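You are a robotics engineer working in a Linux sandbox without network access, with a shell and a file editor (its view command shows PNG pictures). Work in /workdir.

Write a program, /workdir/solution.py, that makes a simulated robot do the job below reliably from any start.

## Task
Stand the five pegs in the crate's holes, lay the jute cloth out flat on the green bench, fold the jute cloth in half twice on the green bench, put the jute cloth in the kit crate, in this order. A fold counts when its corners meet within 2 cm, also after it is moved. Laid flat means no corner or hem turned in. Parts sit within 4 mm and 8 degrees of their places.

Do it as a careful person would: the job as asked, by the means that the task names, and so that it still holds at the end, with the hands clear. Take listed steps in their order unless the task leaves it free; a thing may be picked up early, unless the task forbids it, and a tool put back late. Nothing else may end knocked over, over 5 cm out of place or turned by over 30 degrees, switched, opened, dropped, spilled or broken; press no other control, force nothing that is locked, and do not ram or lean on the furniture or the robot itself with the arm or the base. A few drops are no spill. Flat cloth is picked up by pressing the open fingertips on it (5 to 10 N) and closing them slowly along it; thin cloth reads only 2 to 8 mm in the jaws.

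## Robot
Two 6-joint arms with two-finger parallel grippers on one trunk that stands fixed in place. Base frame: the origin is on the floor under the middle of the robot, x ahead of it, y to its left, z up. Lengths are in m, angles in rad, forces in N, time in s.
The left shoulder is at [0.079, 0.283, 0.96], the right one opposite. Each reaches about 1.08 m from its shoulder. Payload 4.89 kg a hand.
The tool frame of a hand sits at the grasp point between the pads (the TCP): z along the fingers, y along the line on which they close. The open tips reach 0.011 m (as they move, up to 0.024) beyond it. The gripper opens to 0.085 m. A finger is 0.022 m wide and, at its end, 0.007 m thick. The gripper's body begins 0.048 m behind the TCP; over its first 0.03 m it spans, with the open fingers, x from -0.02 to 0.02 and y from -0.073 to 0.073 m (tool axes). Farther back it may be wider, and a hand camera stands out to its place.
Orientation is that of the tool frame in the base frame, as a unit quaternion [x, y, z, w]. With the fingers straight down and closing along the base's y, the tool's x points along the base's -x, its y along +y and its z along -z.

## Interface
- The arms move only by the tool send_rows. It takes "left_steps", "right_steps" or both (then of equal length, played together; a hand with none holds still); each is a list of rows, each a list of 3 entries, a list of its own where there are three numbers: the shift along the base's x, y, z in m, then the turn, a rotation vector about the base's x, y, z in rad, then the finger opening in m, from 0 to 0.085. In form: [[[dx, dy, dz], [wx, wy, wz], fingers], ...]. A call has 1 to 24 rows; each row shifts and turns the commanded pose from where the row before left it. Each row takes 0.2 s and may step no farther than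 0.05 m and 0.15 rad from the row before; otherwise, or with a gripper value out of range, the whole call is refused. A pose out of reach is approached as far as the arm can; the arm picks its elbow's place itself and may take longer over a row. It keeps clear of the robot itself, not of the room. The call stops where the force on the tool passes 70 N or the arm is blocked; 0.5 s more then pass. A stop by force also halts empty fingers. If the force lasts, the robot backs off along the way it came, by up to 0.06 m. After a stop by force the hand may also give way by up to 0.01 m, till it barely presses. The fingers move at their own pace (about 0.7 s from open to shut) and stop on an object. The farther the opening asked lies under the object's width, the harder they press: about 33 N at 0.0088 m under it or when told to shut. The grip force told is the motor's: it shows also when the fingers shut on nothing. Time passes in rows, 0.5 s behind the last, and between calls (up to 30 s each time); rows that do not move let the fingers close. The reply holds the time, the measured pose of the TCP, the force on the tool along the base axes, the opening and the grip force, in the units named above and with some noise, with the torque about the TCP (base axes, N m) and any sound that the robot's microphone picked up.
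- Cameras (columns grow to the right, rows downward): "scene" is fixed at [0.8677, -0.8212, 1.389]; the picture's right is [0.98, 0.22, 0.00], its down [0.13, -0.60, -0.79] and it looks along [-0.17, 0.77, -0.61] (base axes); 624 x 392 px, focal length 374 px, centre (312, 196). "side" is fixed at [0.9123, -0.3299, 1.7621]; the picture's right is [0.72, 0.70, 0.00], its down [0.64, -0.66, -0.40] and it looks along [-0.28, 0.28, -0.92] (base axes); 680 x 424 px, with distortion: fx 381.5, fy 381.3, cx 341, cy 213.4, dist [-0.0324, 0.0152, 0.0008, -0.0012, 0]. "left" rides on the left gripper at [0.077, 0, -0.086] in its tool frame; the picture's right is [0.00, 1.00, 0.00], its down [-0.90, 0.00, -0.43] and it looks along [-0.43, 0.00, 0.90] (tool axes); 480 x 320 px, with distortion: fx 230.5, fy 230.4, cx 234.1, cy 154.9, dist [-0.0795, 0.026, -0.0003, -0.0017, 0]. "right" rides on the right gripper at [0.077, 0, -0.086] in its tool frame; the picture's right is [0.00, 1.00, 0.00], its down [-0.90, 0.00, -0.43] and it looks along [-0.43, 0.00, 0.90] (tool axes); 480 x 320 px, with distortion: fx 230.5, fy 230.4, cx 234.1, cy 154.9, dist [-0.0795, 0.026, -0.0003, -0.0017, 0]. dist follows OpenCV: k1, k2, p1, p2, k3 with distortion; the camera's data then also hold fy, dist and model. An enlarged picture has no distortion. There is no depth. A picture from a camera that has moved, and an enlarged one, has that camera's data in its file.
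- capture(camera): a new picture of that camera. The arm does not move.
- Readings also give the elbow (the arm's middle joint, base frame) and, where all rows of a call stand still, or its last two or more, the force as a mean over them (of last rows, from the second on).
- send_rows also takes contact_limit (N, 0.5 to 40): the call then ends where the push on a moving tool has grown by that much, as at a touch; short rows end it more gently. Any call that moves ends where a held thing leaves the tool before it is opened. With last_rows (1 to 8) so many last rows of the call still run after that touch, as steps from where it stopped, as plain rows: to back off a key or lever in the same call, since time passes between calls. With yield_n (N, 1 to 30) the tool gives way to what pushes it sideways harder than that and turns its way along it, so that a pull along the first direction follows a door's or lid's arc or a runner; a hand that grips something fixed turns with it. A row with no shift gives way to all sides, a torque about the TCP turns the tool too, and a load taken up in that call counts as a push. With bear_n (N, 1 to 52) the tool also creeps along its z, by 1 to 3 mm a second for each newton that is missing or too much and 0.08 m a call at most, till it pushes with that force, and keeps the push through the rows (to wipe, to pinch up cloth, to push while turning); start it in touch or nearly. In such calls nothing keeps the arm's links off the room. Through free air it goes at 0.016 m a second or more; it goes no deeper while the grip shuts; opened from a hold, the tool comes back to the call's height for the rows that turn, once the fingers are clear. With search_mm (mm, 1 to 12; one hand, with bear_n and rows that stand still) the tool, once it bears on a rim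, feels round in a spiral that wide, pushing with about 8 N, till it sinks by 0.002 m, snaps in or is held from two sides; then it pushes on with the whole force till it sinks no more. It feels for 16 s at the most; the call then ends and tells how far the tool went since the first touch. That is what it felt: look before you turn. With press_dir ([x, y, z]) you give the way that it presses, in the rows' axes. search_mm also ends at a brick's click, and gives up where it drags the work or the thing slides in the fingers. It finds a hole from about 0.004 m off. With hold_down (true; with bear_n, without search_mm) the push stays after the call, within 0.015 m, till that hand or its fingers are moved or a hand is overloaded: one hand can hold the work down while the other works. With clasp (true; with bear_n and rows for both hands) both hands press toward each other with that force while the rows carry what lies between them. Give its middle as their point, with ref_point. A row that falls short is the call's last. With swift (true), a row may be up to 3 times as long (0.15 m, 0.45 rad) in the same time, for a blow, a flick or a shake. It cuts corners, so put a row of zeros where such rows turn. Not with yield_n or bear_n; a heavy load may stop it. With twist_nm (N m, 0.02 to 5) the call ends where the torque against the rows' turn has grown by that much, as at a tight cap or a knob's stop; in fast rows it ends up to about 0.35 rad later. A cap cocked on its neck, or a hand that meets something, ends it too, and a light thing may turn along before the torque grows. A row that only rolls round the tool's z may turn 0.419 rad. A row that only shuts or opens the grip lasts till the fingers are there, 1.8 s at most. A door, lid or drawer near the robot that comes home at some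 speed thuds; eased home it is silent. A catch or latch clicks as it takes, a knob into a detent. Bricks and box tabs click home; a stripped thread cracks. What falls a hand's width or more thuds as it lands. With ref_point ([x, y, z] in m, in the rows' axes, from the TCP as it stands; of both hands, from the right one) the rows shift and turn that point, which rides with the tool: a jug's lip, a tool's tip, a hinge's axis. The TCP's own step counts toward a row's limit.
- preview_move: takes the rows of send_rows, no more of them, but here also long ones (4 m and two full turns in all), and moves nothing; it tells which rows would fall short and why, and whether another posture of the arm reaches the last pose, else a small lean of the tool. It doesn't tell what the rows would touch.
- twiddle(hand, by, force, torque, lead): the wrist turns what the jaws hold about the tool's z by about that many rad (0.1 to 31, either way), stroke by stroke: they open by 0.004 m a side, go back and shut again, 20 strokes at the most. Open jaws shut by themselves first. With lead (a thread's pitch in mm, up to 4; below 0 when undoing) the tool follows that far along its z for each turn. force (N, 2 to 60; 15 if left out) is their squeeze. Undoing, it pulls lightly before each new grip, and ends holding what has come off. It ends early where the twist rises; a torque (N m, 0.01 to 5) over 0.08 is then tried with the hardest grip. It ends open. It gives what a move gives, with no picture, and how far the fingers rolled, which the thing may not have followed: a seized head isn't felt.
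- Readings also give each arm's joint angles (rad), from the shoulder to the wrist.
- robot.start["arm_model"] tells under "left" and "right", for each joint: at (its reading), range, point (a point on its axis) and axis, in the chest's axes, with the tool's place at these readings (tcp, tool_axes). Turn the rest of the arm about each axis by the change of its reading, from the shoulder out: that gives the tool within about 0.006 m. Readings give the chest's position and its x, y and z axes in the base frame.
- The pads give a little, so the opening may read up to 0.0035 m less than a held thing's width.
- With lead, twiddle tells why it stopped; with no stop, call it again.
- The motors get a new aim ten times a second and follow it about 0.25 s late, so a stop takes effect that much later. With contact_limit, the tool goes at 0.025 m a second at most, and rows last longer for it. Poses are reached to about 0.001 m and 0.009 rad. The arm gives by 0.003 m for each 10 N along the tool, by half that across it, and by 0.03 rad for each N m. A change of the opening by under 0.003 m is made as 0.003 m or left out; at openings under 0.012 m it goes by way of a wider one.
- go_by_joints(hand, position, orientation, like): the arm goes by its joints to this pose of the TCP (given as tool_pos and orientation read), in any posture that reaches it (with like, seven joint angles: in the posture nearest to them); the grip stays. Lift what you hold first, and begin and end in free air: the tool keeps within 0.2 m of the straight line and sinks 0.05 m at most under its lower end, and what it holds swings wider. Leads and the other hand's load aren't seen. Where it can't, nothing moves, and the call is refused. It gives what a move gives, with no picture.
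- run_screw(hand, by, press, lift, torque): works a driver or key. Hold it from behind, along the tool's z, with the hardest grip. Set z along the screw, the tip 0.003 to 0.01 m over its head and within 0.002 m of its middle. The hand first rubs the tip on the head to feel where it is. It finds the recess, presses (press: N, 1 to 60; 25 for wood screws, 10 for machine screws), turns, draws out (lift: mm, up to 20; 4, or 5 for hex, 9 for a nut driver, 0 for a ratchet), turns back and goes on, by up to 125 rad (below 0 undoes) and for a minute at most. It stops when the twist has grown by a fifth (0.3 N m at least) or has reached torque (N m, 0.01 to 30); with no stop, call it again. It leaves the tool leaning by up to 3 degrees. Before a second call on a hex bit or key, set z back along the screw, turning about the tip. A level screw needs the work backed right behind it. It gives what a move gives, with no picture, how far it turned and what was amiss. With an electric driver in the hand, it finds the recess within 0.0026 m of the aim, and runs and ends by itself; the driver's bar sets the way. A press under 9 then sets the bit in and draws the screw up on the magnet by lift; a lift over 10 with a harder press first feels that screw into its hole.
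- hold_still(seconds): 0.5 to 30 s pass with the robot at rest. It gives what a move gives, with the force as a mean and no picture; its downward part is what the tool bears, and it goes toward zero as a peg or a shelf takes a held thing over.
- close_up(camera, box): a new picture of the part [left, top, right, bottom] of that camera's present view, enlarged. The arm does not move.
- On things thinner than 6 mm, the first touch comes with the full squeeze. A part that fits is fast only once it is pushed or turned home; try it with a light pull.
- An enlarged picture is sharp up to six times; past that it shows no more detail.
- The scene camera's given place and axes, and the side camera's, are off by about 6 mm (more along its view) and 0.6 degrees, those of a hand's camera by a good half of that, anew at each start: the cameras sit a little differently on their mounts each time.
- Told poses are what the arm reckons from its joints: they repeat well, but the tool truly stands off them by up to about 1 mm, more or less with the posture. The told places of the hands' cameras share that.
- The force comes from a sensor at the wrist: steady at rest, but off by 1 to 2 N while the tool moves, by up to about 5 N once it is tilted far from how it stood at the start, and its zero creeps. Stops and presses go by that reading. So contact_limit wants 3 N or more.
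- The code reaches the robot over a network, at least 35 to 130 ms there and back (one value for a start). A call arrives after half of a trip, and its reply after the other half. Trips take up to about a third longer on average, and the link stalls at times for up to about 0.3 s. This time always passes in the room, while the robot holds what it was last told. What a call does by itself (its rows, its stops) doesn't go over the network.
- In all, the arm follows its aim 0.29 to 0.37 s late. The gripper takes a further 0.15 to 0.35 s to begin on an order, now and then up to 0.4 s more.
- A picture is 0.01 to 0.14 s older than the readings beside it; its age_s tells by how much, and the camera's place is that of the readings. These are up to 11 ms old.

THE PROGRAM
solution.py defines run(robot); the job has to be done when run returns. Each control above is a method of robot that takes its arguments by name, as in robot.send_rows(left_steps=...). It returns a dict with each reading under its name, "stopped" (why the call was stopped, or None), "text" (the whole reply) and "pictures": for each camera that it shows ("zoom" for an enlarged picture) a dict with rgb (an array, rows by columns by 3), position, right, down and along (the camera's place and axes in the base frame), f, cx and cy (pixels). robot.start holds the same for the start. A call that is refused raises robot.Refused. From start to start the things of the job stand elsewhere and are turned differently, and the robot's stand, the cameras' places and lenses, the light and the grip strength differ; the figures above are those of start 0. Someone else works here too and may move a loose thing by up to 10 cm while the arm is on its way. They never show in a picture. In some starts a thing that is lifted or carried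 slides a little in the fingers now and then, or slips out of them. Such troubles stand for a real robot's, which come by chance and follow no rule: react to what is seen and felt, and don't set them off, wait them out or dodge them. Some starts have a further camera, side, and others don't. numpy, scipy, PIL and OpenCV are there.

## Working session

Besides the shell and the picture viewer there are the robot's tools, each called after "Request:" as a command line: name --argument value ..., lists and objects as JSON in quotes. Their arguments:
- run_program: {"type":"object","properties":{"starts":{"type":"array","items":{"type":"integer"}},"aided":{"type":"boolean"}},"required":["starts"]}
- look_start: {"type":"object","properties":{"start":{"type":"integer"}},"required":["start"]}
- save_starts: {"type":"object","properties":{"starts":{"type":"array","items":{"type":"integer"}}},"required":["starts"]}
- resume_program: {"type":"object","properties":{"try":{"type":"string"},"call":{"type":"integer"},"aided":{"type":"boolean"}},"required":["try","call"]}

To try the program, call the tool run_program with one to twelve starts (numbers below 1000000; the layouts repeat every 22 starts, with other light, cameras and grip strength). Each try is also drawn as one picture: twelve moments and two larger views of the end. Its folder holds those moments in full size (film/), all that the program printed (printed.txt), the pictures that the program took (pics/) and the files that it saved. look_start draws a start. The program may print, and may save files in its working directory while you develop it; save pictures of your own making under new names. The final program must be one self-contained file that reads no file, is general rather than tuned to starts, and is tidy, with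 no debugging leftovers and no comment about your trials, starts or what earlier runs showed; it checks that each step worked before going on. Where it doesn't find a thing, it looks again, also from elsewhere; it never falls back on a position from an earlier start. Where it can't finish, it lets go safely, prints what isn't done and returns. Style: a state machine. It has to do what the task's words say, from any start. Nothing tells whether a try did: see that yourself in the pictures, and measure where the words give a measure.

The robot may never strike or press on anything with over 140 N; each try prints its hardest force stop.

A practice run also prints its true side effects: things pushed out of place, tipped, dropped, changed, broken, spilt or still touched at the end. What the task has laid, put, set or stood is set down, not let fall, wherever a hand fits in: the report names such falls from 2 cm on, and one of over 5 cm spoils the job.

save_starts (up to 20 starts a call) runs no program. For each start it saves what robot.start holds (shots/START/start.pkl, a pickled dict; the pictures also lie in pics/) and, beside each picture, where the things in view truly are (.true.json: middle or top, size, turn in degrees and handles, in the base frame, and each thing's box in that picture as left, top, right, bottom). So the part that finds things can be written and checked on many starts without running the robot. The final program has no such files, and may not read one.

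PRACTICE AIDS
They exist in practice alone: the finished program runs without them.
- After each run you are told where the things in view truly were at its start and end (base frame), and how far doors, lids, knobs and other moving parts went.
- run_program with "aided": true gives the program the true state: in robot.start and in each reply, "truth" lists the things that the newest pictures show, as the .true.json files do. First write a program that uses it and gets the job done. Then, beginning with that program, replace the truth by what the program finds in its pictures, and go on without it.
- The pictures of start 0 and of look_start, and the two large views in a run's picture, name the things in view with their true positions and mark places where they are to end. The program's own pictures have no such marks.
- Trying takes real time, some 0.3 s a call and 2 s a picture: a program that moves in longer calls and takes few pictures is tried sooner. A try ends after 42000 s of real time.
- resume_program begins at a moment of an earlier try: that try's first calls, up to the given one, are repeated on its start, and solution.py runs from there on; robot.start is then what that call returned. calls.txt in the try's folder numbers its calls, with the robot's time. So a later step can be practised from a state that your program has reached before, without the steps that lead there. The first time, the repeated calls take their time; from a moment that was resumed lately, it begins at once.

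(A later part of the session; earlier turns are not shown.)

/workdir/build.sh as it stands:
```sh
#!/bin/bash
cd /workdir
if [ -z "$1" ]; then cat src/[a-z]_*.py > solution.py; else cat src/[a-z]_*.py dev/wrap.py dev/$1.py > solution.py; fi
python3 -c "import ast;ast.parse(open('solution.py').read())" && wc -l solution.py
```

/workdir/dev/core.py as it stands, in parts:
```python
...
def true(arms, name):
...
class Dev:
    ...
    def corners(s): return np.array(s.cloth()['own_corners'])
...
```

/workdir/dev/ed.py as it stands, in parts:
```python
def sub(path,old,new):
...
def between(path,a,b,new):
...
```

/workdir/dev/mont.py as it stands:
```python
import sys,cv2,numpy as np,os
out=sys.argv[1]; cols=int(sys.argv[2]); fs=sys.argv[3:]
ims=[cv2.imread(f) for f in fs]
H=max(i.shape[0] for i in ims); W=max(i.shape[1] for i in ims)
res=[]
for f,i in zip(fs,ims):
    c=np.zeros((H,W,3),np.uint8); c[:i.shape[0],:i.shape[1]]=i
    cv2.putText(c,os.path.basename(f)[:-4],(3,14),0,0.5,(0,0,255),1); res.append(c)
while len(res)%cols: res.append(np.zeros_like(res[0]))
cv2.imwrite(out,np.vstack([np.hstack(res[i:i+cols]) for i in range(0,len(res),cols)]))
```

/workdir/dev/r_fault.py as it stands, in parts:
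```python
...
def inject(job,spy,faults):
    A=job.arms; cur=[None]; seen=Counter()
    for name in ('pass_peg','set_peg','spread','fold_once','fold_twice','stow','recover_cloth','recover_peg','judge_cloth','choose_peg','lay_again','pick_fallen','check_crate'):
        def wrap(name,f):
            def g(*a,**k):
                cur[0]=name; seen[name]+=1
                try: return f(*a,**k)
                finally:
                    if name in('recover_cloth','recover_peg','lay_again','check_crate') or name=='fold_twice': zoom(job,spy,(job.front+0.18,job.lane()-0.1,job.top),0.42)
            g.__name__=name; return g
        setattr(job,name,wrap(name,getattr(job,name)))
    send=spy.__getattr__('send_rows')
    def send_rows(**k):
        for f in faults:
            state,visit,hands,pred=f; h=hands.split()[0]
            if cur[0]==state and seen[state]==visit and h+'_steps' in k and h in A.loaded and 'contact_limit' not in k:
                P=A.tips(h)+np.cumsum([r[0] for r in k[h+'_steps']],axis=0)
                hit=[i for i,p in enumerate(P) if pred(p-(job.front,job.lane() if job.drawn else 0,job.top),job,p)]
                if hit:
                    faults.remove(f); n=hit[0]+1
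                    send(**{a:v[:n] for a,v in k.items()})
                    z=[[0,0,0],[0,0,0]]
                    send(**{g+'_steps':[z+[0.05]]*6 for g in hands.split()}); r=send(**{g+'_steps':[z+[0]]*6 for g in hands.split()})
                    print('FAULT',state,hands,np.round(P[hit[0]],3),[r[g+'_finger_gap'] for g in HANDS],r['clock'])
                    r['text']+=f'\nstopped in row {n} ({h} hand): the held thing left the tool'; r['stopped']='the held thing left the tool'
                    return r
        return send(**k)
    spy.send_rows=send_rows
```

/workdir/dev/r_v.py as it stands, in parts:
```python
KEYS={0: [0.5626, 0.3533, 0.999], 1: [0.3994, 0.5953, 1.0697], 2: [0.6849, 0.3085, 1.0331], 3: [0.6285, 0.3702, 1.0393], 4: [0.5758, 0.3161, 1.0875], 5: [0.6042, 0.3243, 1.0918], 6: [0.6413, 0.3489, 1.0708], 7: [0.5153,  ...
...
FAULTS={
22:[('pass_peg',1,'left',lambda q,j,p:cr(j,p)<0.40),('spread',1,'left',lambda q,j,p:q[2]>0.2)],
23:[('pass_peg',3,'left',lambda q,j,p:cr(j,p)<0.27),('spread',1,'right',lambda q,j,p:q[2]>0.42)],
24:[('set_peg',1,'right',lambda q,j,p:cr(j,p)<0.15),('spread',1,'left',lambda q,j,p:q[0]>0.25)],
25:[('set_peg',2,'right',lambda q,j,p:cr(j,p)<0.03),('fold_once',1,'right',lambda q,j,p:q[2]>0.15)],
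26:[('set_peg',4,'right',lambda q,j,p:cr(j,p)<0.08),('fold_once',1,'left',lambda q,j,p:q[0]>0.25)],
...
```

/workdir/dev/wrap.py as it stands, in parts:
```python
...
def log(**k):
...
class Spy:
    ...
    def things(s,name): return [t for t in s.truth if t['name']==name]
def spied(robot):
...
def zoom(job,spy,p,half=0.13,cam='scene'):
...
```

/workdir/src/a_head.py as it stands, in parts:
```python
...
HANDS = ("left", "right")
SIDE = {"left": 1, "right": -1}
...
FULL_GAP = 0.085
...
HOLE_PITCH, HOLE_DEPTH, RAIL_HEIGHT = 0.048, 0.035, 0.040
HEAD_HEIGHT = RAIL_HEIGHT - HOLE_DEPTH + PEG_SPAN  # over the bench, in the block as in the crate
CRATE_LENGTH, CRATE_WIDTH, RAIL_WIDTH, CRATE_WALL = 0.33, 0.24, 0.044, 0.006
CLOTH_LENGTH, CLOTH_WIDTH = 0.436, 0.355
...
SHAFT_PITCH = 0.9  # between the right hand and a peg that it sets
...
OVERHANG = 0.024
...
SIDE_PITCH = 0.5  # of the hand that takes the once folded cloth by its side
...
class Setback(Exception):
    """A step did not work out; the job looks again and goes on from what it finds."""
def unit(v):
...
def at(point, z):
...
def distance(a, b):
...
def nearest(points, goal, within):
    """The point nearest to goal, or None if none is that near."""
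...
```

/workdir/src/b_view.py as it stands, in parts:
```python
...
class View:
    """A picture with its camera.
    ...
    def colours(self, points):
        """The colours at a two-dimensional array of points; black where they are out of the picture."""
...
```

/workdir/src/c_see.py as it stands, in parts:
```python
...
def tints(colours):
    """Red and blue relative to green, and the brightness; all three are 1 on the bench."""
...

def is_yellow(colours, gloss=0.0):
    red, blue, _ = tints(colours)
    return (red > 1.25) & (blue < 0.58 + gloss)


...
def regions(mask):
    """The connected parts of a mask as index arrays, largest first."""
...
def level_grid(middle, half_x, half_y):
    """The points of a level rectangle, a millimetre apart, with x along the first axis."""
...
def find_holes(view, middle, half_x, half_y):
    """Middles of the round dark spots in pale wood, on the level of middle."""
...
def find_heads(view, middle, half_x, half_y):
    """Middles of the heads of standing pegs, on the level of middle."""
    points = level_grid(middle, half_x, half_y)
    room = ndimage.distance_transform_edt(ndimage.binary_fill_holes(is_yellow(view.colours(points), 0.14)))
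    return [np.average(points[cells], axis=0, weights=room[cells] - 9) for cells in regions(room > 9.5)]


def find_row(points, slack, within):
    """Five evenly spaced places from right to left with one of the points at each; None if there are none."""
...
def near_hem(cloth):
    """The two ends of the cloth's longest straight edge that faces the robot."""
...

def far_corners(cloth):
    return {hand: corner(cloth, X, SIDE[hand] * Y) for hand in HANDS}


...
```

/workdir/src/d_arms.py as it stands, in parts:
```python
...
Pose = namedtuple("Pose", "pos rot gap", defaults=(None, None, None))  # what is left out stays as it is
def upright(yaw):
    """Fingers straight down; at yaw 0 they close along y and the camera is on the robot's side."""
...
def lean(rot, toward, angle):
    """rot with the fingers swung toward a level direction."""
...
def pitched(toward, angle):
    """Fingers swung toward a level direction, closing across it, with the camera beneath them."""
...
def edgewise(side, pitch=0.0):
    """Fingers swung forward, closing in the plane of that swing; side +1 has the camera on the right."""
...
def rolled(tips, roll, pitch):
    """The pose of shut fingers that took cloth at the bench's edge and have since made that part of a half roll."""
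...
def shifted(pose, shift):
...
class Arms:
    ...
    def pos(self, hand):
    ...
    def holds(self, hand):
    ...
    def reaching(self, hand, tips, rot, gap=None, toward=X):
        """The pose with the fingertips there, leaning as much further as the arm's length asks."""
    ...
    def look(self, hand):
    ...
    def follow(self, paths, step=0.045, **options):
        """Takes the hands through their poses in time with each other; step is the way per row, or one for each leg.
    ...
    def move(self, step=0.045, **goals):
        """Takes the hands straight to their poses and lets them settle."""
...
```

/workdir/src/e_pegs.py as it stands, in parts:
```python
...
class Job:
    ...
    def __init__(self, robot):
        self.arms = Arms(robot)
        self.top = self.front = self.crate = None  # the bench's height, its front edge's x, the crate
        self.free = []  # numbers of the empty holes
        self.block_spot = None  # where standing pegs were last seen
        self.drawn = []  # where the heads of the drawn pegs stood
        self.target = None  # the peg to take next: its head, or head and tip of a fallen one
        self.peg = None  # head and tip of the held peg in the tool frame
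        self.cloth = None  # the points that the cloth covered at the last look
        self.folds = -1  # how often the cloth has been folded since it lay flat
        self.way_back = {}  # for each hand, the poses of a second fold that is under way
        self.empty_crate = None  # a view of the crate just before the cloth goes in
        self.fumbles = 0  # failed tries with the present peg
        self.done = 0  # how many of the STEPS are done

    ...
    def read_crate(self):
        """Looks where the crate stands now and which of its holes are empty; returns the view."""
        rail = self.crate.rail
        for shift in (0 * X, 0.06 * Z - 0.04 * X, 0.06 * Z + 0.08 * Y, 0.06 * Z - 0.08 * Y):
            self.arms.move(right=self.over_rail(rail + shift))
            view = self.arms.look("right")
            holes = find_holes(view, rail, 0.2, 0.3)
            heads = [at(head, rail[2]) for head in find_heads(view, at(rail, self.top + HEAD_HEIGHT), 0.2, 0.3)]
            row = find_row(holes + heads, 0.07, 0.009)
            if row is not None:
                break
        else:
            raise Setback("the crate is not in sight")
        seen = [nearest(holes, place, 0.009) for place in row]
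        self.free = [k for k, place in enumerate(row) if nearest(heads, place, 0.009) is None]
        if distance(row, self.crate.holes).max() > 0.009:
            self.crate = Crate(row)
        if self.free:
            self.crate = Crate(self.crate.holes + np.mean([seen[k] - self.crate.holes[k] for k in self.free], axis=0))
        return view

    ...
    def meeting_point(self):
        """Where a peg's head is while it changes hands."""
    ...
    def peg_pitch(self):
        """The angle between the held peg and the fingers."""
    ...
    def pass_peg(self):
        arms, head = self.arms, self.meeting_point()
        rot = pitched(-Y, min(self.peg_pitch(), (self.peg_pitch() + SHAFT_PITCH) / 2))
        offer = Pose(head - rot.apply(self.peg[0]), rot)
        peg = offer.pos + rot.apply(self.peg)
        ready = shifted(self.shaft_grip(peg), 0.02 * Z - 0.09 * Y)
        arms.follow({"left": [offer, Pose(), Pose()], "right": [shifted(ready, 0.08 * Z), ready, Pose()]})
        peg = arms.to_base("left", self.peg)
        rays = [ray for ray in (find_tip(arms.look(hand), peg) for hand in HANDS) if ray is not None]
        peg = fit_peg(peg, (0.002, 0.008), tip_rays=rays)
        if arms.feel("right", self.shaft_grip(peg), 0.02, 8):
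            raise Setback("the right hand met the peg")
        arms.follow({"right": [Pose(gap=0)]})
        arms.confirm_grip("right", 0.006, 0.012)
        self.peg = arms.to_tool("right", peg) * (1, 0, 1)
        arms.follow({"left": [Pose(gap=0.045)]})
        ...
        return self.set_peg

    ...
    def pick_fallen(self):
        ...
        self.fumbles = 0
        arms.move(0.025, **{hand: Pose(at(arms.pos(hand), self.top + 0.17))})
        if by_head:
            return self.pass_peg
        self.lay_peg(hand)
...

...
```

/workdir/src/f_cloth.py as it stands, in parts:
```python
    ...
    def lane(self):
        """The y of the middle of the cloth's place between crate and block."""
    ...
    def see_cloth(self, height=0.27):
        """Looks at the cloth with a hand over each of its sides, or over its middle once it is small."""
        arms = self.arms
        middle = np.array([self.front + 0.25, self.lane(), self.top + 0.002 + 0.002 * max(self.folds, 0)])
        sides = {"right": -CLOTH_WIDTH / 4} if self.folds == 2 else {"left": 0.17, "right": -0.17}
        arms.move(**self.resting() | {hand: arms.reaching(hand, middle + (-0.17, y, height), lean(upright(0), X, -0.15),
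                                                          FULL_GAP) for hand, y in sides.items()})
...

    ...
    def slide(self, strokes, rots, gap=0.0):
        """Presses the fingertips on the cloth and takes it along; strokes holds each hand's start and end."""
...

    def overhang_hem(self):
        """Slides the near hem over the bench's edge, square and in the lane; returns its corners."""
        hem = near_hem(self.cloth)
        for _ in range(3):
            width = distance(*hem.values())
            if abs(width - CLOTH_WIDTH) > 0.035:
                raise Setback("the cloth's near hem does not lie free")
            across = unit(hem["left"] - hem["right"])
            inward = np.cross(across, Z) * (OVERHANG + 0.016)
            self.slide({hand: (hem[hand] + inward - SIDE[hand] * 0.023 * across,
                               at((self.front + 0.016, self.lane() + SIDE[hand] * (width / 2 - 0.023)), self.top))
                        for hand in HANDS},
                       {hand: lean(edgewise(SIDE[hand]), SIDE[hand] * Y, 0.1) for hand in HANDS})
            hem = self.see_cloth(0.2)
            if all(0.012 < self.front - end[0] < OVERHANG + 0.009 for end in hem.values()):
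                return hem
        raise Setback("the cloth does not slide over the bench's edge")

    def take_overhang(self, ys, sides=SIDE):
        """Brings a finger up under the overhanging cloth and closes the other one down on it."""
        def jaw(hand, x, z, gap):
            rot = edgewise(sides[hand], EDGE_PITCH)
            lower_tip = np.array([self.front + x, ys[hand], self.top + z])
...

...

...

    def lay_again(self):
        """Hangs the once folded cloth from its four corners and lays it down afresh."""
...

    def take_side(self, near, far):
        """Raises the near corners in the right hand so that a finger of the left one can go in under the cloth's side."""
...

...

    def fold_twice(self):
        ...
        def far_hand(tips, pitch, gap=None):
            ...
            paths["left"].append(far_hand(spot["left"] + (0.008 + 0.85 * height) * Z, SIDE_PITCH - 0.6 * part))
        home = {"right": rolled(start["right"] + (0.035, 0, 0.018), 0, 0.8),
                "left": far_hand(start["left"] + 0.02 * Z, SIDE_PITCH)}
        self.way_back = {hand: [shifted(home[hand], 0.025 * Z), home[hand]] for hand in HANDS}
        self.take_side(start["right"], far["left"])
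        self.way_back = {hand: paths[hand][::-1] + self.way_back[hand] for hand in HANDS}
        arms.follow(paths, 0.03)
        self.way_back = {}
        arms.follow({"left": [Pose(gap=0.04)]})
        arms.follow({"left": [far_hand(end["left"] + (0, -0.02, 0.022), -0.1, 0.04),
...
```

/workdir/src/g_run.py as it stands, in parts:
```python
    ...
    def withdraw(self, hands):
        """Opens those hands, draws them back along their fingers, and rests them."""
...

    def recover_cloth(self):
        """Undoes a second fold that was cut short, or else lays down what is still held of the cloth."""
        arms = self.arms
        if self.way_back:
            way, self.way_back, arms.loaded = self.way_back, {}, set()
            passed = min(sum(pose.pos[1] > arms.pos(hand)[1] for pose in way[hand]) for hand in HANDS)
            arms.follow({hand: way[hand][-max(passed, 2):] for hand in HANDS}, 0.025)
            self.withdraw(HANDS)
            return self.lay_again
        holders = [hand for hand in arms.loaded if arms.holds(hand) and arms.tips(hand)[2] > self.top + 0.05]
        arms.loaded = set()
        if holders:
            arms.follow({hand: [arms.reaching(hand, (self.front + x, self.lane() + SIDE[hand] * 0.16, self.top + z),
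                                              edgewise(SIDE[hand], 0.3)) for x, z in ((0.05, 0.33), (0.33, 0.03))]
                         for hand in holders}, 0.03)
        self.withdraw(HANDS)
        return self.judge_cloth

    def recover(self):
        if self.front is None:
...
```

View /tmp/m.png

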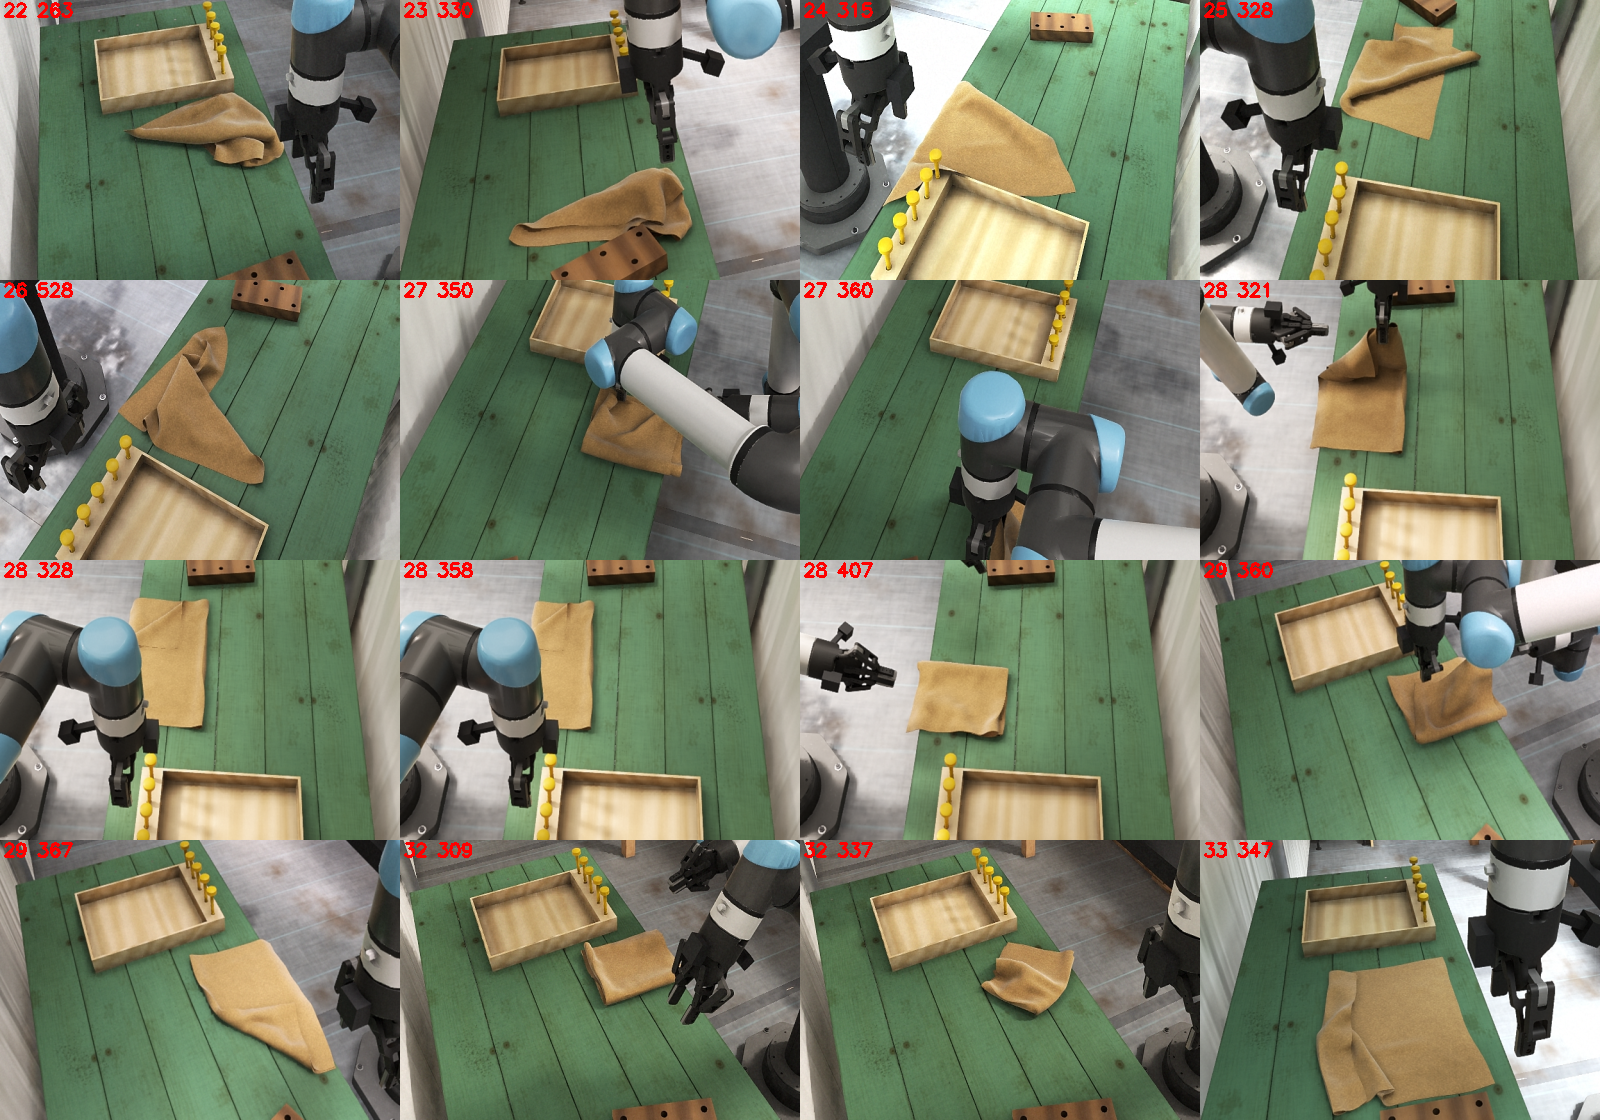

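```bash
cd /workdir && cat dev/ed.py && cat > /tmp/e.py <<'E'
import sys; sys.path.insert(0,'dev')
from ed import *
# pegs
sub('src/e_pegs.py','''            row = find_row(holes + heads, 0.07, 0.009)
''','''            row = find_row(holes + heads, 0.11, PEG_LEAN)
''')
sub('src/e_pegs.py','''        seen = [nearest(holes, place, 0.009) for place in row]
        self.free = [k for k, place in enumerate(row) if nearest(heads, place, 0.009) is None]
        if distance(row, self.crate.holes).max() > 0.009:
''','''        seen = [nearest(holes, place, PEG_LEAN) for place in row]
        self.free = [k for k, place in enumerate(row) if nearest(heads, place, PEG_LEAN) is None]
        if distance(row, self.crate.holes).max() > PEG_LEAN:
''')
sub('src/a_head.py','''HEAD_HEIGHT =''','''PEG_LEAN = 0.015  # how far a standing peg's head may seem off its hole
HEAD_HEIGHT =''')
sub('src/e_pegs.py','''        arms, head = self.arms, self.meeting_point()
        rot = pitched(-Y, min(self.peg_pitch(), (self.peg_pitch() + SHAFT_PITCH) / 2))
''','''        """The flatter the hands have to lie for it, the higher they meet, which keeps the wrists off the bench."""
        arms, pitch = self.arms, min(self.peg_pitch(), (self.peg_pitch() + SHAFT_PITCH) / 2)
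        head, rot = self.meeting_point() + 0.25 * max(pitch - 0.7, 0) * Z, pitched(-Y, pitch)
''')
sub('src/e_pegs.py','''        arms.move(0.025, **{hand: Pose(at(arms.pos(hand), self.top + 0.17))})
        if by_head:
''','''        arms.follow({hand: [Pose(at(arms.pos(hand), self.top + 0.2)), Pose(rot=pitched(X, 0.4))]}, 0.025)
        if by_head:
''')
E
python3 /tmp/e.py; python3 - <<'E'
import sys,json,numpy as np,glob
sys.path.insert(0,'/workdir/dev')
# how far heads seemed off the fitted row in the failing picture
print([f for f in sorted(glob.glob('/workdir/runs/073_start28/pics/*right.png')) if 236<int(f.split('/')[-1][:3])<256])
E
```

```text
def sub(path,old,new):
    s=open(path).read(); assert s.count(old)==1,(path,s.count(old),old); open(path,'w').write(s.replace(old,new))
def between(path,a,b,new):
    s=open(path).read(); assert s.count(a)==1,(path,a); i=s.index(a); j=s.index(b,i+1) if b else len(s); open(path,'w').write(s[:i]+new+s[j:])
['/workdir/runs/073_start28/pics/242_right.png', '/workdir/runs/073_start28/pics/244_right.png', '/workdir/runs/073_start28/pics/246_right.png', '/workdir/runs/073_start28/pics/248_right.png']
```

```bash
cd /workdir && cat > /tmp/t.py <<'E'
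import json,glob,numpy as np,cv2
exec(''.join(open(f).read() for f in sorted(glob.glob('/workdir/src/[a-z]_*.py'))))
def load(p):
    d=json.load(open(p[:-4]+'.json')); d['rgb']=cv2.imread(p)[...,::-1]; return d
d='/workdir/runs/073_start28'
E=[json.loads(l) for l in open(d+'/log.jsonl')]; sv=[e for e in E if e.get('tag')=='survey'][0]
c=np.array(sv['cams']['right']); holes=np.array(sv['holes']); rail=holes.mean(0)
for n in (242,244,246,248):
    v=View(load(f'{d}/pics/{n}_right.png'),c[:6],c[6:])
    H=find_heads(v,at(rail,sv['top']+HEAD_HEIGHT),0.2,0.3)
    print(n,(np.array(sorted(H,key=lambda p:p[1]))[:,:2]*1000).round().tolist(),len(find_holes(v,rail,0.2,0.3)), find_row([at(h,rail[2]) for h in H],0.11,PEG_LEAN) is not None)
print((holes[:,:2]*1000).round().tolist())
E
python3 /tmp/t.py
```

```text
242 [[675.0, -516.0], [680.0, -469.0], [680.0, -421.0], [682.0, -374.0]] 0 False
244 [[675.0, -516.0], [679.0, -469.0], [680.0, -422.0], [683.0, -373.0]] 0 False
246 [[675.0, -515.0], [679.0, -469.0], [680.0, -421.0], [680.0, -372.0]] 0 False
248 [[676.0, -515.0], [680.0, -469.0], [682.0, -421.0]] 0 False
[[676.0, -516.0], [676.0, -468.0], [677.0, -420.0], [677.0, -372.0], [677.0, -324.0]]
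```

```bash
cd /workdir && python3 dev/mont.py /tmp/m.png 2 runs/073_start28/pics/{242,244,246,248}_right.png
```

```text
(no output)
```

View /tmp/m.png

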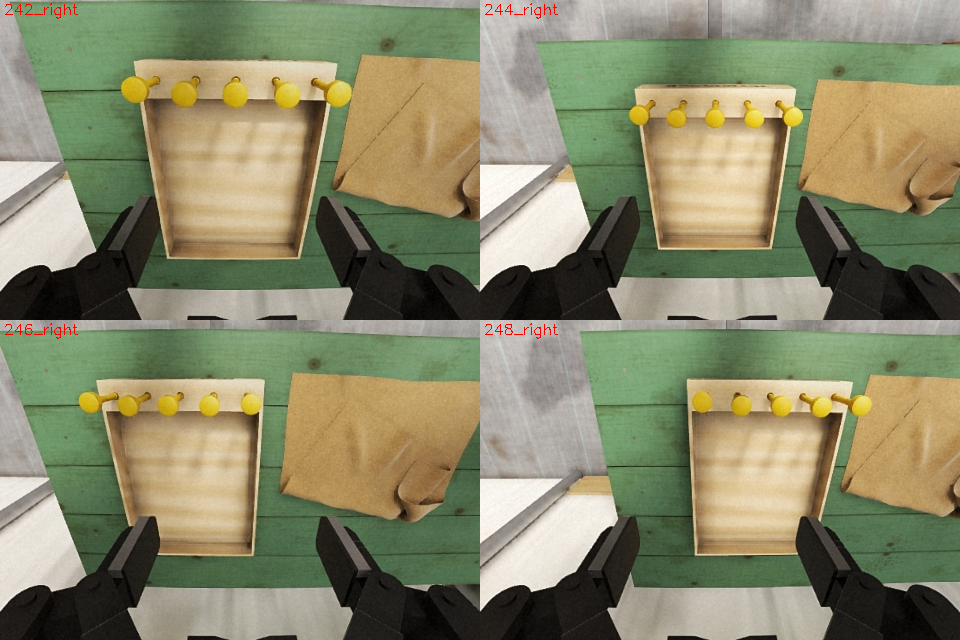

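```bash
cd /workdir && cat >> /tmp/t.py <<'E'
print(c[6:])
for n in (242,246,248):
    v=View(load(f'{d}/pics/{n}_right.png'),c[:6],c[6:])
    for h in holes+(0.003,0,0):
        P=level_grid(at(h,sv['top']+HEAD_HEIGHT),0.005,0.005); r,b,g=tints(v.colours(P)); print(n,np.percentile(r,[5,50]).round(2),np.percentile(b,[50,95]).round(2),np.median(g).round(2),(np.median(v.colours(P).reshape(-1,3),0)*c[6:]).round())
    for name,p in (('rail',at(holes[1]+(-0.012,0.024,0),rail[2])),('floor',at(rail+(0.15,0,0),0.745)),('cloth',np.array([0.74,-0.15,0.742]))):
        P=level_grid(p,0.005,0.005); r,b,g=tints(v.colours(P)); print(name,np.median(r).round(2),np.percentile(b,[5,50]).round(2),np.median(g).round(2),(np.median(v.colours(P).reshape(-1,3),0)*c[6:]).round())
E
python3 /tmp/t.py | tail -26
```

```text
[[676.0, -516.0], [676.0, -468.0], [677.0, -420.0], [677.0, -372.0], [677.0, -324.0]]
[ 94. 125.  86.]
242 [1.54 1.58] [0.18 0.26] 1.32 [201. 168.  17.]
242 [1.55 1.57] [0.24 0.35] 1.29 [195. 164.  23.]
242 [1.5  1.53] [0.27 0.44] 1.43 [211. 182.  31.]
242 [1.43 1.48] [0.41 0.65] 1.54 [219. 195.  53.]
242 [1.44 1.49] [0.38 0.61] 1.52 [219. 193.  49.]
rail 1.51 [1.01 1.05] 1.32 [191. 167. 121.]
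floor 1.46 [1.14 1.16] 1.54 [217. 196. 156.]
cloth 1.63 [0.86 0.88] 1.14 [178. 143.  86.]
246 [1.52 1.55] [0.19 0.26] 1.41 [211. 179.  20.]
246 [1.55 1.57] [0.24 0.33] 1.31 [198. 166.  24.]
246 [1.51 1.55] [0.26 0.37] 1.38 [206. 175.  28.]
246 [1.46 1.5 ] [0.35 0.55] 1.52 [221. 194.  44.]
246 [1.45 1.48] [0.36 0.55] 1.54 [222. 196.  45.]
rail 1.51 [1.02 1.05] 1.32 [192. 167. 121.]
floor 1.47 [1.13 1.14] 1.5 [213. 191. 150.]
cloth 1.64 [0.83 0.86] 1.13 [178. 142.  83.]
248 [1.56 1.59] [0.21 0.29] 1.34 [206. 170.  21.]
248 [1.52 1.55] [0.31 0.41] 1.42 [213. 180.  35.]
248 [1.46 1.5 ] [0.38 0.59] 1.57 [229. 200.  50.]
248 [1.41 1.46] [0.5  0.72] 1.65 [234. 211.  70.]
248 [1.44 1.48] [0.42 0.64] 1.61 [232. 206.  57.]
rail 1.49 [1.06 1.11] 1.48 [213. 188. 143.]
floor 1.45 [1.17 1.18] 1.64 [230. 209. 171.]
cloth 1.61 [0.85 0.88] 1.2 [187. 152.  92.]
```

```bash
cd /workdir && cat >> /tmp/t.py <<'E'
print('----')
ims=[]
for n in (242,244,246,248):
    v=View(load(f'{d}/pics/{n}_right.png'),c[:6],c[6:])
    P=level_grid(at(rail,sv['top']+HEAD_HEIGHT),0.03,0.13); col=v.colours(P)
    m=is_yellow(col,0.14); room=ndimage.distance_transform_edt(ndimage.binary_fill_holes(m))
    print(n,[round(room[distance(P[...,:2],h[:2])<0.015].max(),1) for h in holes])
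    ims.append(np.hstack([np.clip(col*c[6:],0,255)[...,::-1],np.repeat(m[...,None],3,2)*255]))
cv2.imwrite('/tmp/m.png',cv2.resize(np.vstack(ims).astype(np.uint8),None,fx=2.5,fy=2.5,interpolation=cv2.INTER_NEAREST))
E
python3 /tmp/t.py | tail -4
```

```text
242 [np.float64(12.4), np.float64(12.2), np.float64(12.0), np.float64(9.8), np.float64(9.0)]
244 [np.float64(13.0), np.float64(12.1), np.float64(11.7), np.float64(9.8), np.float64(9.4)]
246 [np.float64(12.6), np.float64(12.5), np.float64(12.6), np.float64(11.7), np.float64(9.5)]
248 [np.float64(12.0), np.float64(12.0), np.float64(11.0), np.float64(9.1), np.float64(8.5)]
```

View /tmp/m.png

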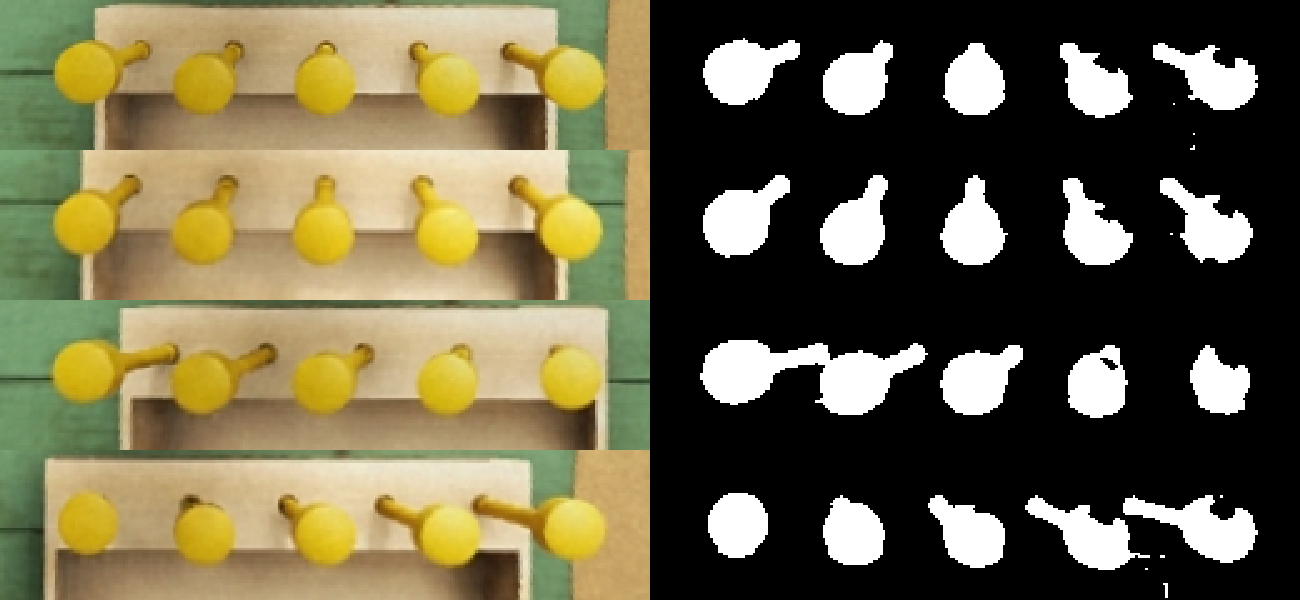

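```bash
cd /workdir && cat > dev/hd.py <<'E'
import json,glob,numpy as np,cv2,sys
from multiprocessing import Pool
exec(''.join(open(f).read() for f in sorted(glob.glob('/workdir/src/[a-z]_*.py'))))
def load(p):
    d=json.load(open(p[:-4]+'.json')); d['rgb']=cv2.imread(p)[...,::-1]; return d
def masks(col):
    r,b,g=tints(col)
    a=(r>1.25)&(b<0.72)
    return {'now':a,'sum2.25':(r>1.25)&((b<0.72)|(r+b<2.25)&(b<0.9)),'sum2.32':(r>1.25)&((b<0.72)|(r+b<2.32)&(b<0.92)),'pure2.3':(r>1.25)&(r+b<2.3),'gl':(r>1.25)&(b<np.clip(0.72+0.4*(g-1.3),0.66,0.9))}
def one(d):
    E=[json.loads(l) for l in open(d+'/log.jsonl')]; sv=[e for e in E if e.get('tag')=='survey' and 'front' in e]
    if not sv or sv[0]['n']==0: return []
    sv=sv[0]; holes=np.array(sv['holes']); first=[e for e in E if e.get('tag')=='choose_peg' and len(e['pegs'])==5]
    if not first: return []
    places=np.vstack([holes[:,:2],np.array(first[0]['pegs'])[:,:2]]); out=[]
    for p in sorted(glob.glob(d+'/pics/*t.png')):
        h='left' if p.endswith('left.png') else 'right'; j=load(p); c=np.array(sv['cams'][h]); v=View(j,c[:6],c[6:]); n=int(p.split('/')[-1][:3])
        if v.pos[2]<1.0 or n<15 or (h=='left' and n>190) or abs(j['along'][1])>0.3 or j['along'][0]<0.35: continue
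        mid=at(holes.mean(0) if h=='right' else places[5:].mean(0),sv['top']+HEAD_HEIGHT)
        if distance(v.pos[:2],mid[:2])>0.17: continue
        P=level_grid(mid,0.2,0.28); col=v.colours(P)
        for k,m in masks(col).items():
            room=ndimage.distance_transform_edt(ndimage.binary_fill_holes(m))
            for cells in regions(room>6.5):
                i=np.argmax(room[cells]); q=P[cells][i]
                out.append((k,float(room[cells][i]),bool(distance(places,q[:2]).min()<0.014),p[13:],len(cells[0])))
    return out
if __name__=='__main__':
    D=sorted(sum([glob.glob(f'/workdir/runs/{a}*') for a in sys.argv[1:]],[]))
    R=sum(Pool(6).map(one,D),[])
    for k in masks(np.zeros((1,1,3))):
        t=np.array([r[1] for r in R if r[0]==k and r[2]]); f=sorted([r[1:] for r in R if r[0]==k and not r[2]],reverse=True)
        print(k,len(t),'lowest',np.sort(t)[:12].round(1),'n<10.5',(t<10.5).sum(),'max',t.max().round(1),'false',len(f),[(round(x[0],1),x[2]) for x in f[:4]])
E
nproc; time python3 dev/hd.py 040 051 060 064 067 072 073_start28
```

```text
2
now 3830 lowest [6.7 6.7 6.7 6.7 6.7 6.7 6.7 6.7 6.7 6.7 6.7 6.7] n<10.5 41 max 14.6 false 11 [(8.9, '/073_start28/pics/189_left.png'), (7.8, '/064_start72/pics/185_left.png'), (7.6, '/064_start72/pics/188_left.png'), (7.2, '/064_start72/pics/148_left.png')]
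sum2.25 3824 lowest [ 6.7  6.7  6.7  6.7  6.7  6.7 10.  10.6 10.8 11.  11.  11. ] n<10.5 7 max 14.8 false 12 [(9.0, '/073_start28/pics/189_left.png'), (7.8, '/064_start72/pics/185_left.png'), (7.6, '/064_start72/pics/188_left.png'), (7.3, '/064_start72/pics/151_left.png')]
sum2.32 3824 lowest [ 6.7  6.7  6.7  6.7  6.7  6.7 10.  11.  11.  11.  11.  11. ] n<10.5 7 max 14.8 false 13 [(9.0, '/073_start28/pics/189_left.png'), (7.8, '/064_start72/pics/185_left.png'), (7.6, '/064_start72/pics/188_left.png'), (7.3, '/064_start72/pics/151_left.png')]
pure2.3 3820 lowest [ 6.7  6.7 10.  10.  10.  10.3 10.6 10.6 10.8 11.  11.2 11.2] n<10.5 6 max 14.8 false 7 [(9.0, '/073_start28/pics/189_left.png'), (7.8, '/064_start72/pics/185_left.png'), (7.6, '/064_start72/pics/188_left.png'), (7.3, '/064_start72/pics/151_left.png')]
gl 3822 lowest [ 6.7  6.7  6.7  6.7 10.  10.8 10.8 10.8 11.  11.  11.  11. ] n<10.5 5 max 14.2 false 6 [(8.5, '/073_start28/pics/189_left.png'), (7.6, '/064_start72/pics/185_left.png'), (7.2, '/064_start72/pics/188_left.png'), (7.2, '/064_start72/pics/148_left.png')]
real	1m14.579s
user	2m16.326s
sys	0m8.479s
```

```bash
cd /workdir && cat > /tmp/e.py <<'E'
import sys; sys.path.insert(0,'dev')
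from ed import *
sub('src/c_see.py','''def is_yellow(colours, gloss=0.0):
    red, blue, _ = tints(colours)
    return (red > 1.25) & (blue < 0.58 + gloss)
''','''def is_yellow(colours, glossy=False):
    """A glossy yellow may be the paler the brighter it is."""
    red, blue, bright = tints(colours)
    return (red > 1.25) & (blue < (np.clip(0.2 + 0.4 * bright, 0.66, 0.9) if glossy else 0.58))
''')
sub('src/c_see.py','is_yellow(view.colours(points), 0.14)','is_yellow(view.colours(points), True)')

between('src/f_cloth.py','    def overhang_hem(self):','    def take_overhang(','''    def overhang_hem(self):
        """Slides the near hem over the bench's edge, square and in the lane; returns its corners.

        A hem that hangs over the edge already is first drawn back, as it does not show how far it hangs.
        """
        hem = narrowed(near_hem(self.cloth))
        for _ in range(6):
            width, across = distance(*hem.values()), unit(hem["left"] - hem["right"])
            if width < 0.7 * CLOTH_WIDTH:
                raise Setback("the cloth's near hem does not lie free")
            hanging, strokes = min(end[0] for end in hem.values()) < self.front + 0.002, {}
            for hand in HANDS:
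                start = hem[hand] + np.cross(across, Z) * (OVERHANG + 0.016) - SIDE[hand] * 0.023 * across
                end = at((self.front + 0.016, self.lane() + SIDE[hand] * (width / 2 - 0.023)), self.top)
                strokes[hand] = start, start + 0.08 * X if hanging else end
            self.slide(strokes, {hand: lean(edgewise(SIDE[hand]), SIDE[hand] * Y, 0.1) for hand in HANDS})
            hem = narrowed(self.see_cloth(0.2))
            if not hanging and all(0.007 < self.front - end[0] < OVERHANG + 0.009 for end in hem.values()):
                return hem
        raise Setback("the cloth does not slide over the bench's edge")

''')
sub('src/c_see.py','''def far_corners(cloth):''','''def narrowed(hem):
    """The hem, or of a much longer edge a part that is as long as a hem."""
    edge = hem["left"] - hem["right"]
    return hem | {"left": hem["right"] + unit(edge) * CLOTH_WIDTH} if np.linalg.norm(edge) > 1.1 * CLOTH_WIDTH else hem


def far_corners(cloth):''')
between('src/f_cloth.py','    def lay_again(self):','    def take_side(','')
sub('src/f_cloth.py','''        home = {"right": rolled(start["right"] + (0.035, 0, 0.018), 0, 0.8),
                "left": far_hand(start["left"] + 0.02 * Z, SIDE_PITCH)}
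        self.way_back = {hand: [shifted(home[hand], 0.025 * Z), home[hand]] for hand in HANDS}
        self.take_side(start["right"], far["left"])
        self.way_back = {hand: paths[hand][::-1] + self.way_back[hand] for hand in HANDS}
        arms.follow(paths, 0.03)
        self.way_back = {}
''','''        self.take_side(start["right"], far["left"])
        arms.follow(paths, 0.03)
''')
sub('src/e_pegs.py','''        self.way_back = {}  # for each hand, the poses of a second fold that is under way
''','')
between('src/g_run.py','    def recover_cloth(self):','    def recover(self):','''    def recover_cloth(self):
        """Lays down what is still held of the cloth; one hand trails it across the lane, which shows a long edge."""
        arms = self.arms
        holders = [hand for hand in arms.loaded if arms.holds(hand) and arms.tips(hand)[2] > self.top + 0.02]
        arms.loaded = set()
        self.withdraw([hand for hand in HANDS if hand not in holders])
        if len(holders) == 1:
            hand, side = holders[0], SIDE[holders[0]]
            way = [(self.front + 0.18, self.lane() + side * y, self.top + z) for y, z in ((-0.1, 0.52), (0.19, 0.03))]
            arms.follow({hand: [arms.reaching(hand, tips, edgewise(side, 0.2)) for tips in way]}, 0.03)
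        elif holders:
            tips = np.array([arms.tips(hand) for hand in holders])
            shift = (0.6 * (tips[:, 2].min() - self.top), 0, self.top + 0.02 - tips[:, 2].min())
            arms.follow({hand: [Pose(arms.pos(hand) + shift)] for hand in holders}, 0.03)
        self.withdraw(holders)
        return self.judge_cloth

''')
sub('src/g_run.py','''        arms = self.arms
        arms.follow({hand: [Pose(gap=max''','''        arms = self.arms
        if not hands:
            return
        arms.follow({hand: [Pose(gap=max''')
E
python3 /tmp/e.py
cat > dev/r_cf.py <<'E'
def run(robot):
    """cloth only, with a forced drop"""
    job,spy=spied(robot); A=job.arms
    start=min(KEYS,key=lambda s:distance(KEYS[s],robot.start['left_tool_pos']))
    inject(job,spy,list(FAULTS[start]))
    sv=job.survey
    def survey():
        sv(); A.move(left=A.reaching('left',at(job.meeting_point()+0.3*Y,job.top+0.3),upright(0),FULL_GAP)); A.look('left')
        job.drawn=[np.array(t['centre']) for t in spy.things('ground peg')]; job.done=1
        log(tag='read_crate',t=0,n=0,gaps=[0,0],holes=job.crate.holes)
        for p in job.drawn: log(tag='take_peg',t=0,n=0,gaps=[0,0],peg=[p+0.05*Z,p-0.05*Z],pegs=[])
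        return job.judge_cloth
    job.survey=survey
    jc=job.judge_cloth
    def judge_cloth():
        r=jc(); zoom(job,spy,(job.front+0.18,job.lane(),job.top),0.36)
        if r.__name__=='fold_once' and not job.faults: print('FLAT at',spy.clock); return None
        return r
    job.judge_cloth=judge_cloth
    job.run()
E
python3 - <<'E'
s=open('/workdir/dev/r_fault.py').read()
s=s.replace("    A=job.arms; cur=[None]; seen=Counter()\n","    A=job.arms; cur=[None]; seen=Counter(); job.faults=faults\n").replace(",'lay_again','pick_fallen'",",'pick_fallen'").replace("if name in('recover_cloth','recover_peg','lay_again','check_crate') or name=='fold_twice'","if name in('recover_peg','check_crate')")
open('/workdir/dev/r_fault.py','w').write(s)
E
python3 - <<'E'
import json,glob
for s in range(22):
    T=json.load(open(glob.glob(f'/workdir/shots/{s}/pics/*scene.true.json')[0])); T=T if isinstance(T,list) else T.get('things',T)
    P=[t['centre'] for t in T if t['name']=='ground peg']; c=[t for t in T if t['name']=='kit crate'][0]
    print(s,round(min(p[1] for p in P)-((c.get('centre') or c.get('top'))[1]+0.12),3) if P else None,end='; ')
E
```

```text
0 0.51; 1 0.48; 2 0.534; 3 0.523; 4 0.461; 5 0.527; 6 0.55; 7 0.483; 8 0.457; 9 0.477; 10 0.465; 11 0.474; 12 0.474; 13 0.523; 14 0.481; 15 0.464; 16 0.488; 17 0.5; 18 0.492; 19 0.462; 20 0.542; 21 0.512; 
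```

```bash
cd /workdir && cat > dev/f2.py <<'E'
FAULTS={
2:[('spread',1,'left',lambda q,j,p:q[2]>0.12)],
3:[('spread',1,'right',lambda q,j,p:q[2]>0.25)],
5:[('spread',1,'left',lambda q,j,p:q[2]>0.42)],
6:[('spread',1,'right',lambda q,j,p:q[0]>0.25)],
13:[('fold_once',1,'right',lambda q,j,p:q[2]>0.15)],
20:[('fold_once',1,'left',lambda q,j,p:q[0]>0.25)],
22:[('fold_once',1,'left',lambda q,j,p:q[2]>0.3)],
24:[('fold_twice',1,'left',lambda q,j,p:q[1]<0.05)],
25:[('fold_twice',1,'right',lambda q,j,p:q[1]<0.05)],
27:[('spread',1,'left right',lambda q,j,p:q[2]>0.15)],
28:[('spread',1,'left right',lambda q,j,p:q[2]>0.3)],
35:[('stow',1,'right',lambda q,j,p:q[2]>0.12)],
}
E
cat dev/keys.py dev/f2.py dev/r_fault.py dev/r_cf.py > dev/r_v.py && ./build.sh r_v
```

```text
1312 solution.py
```

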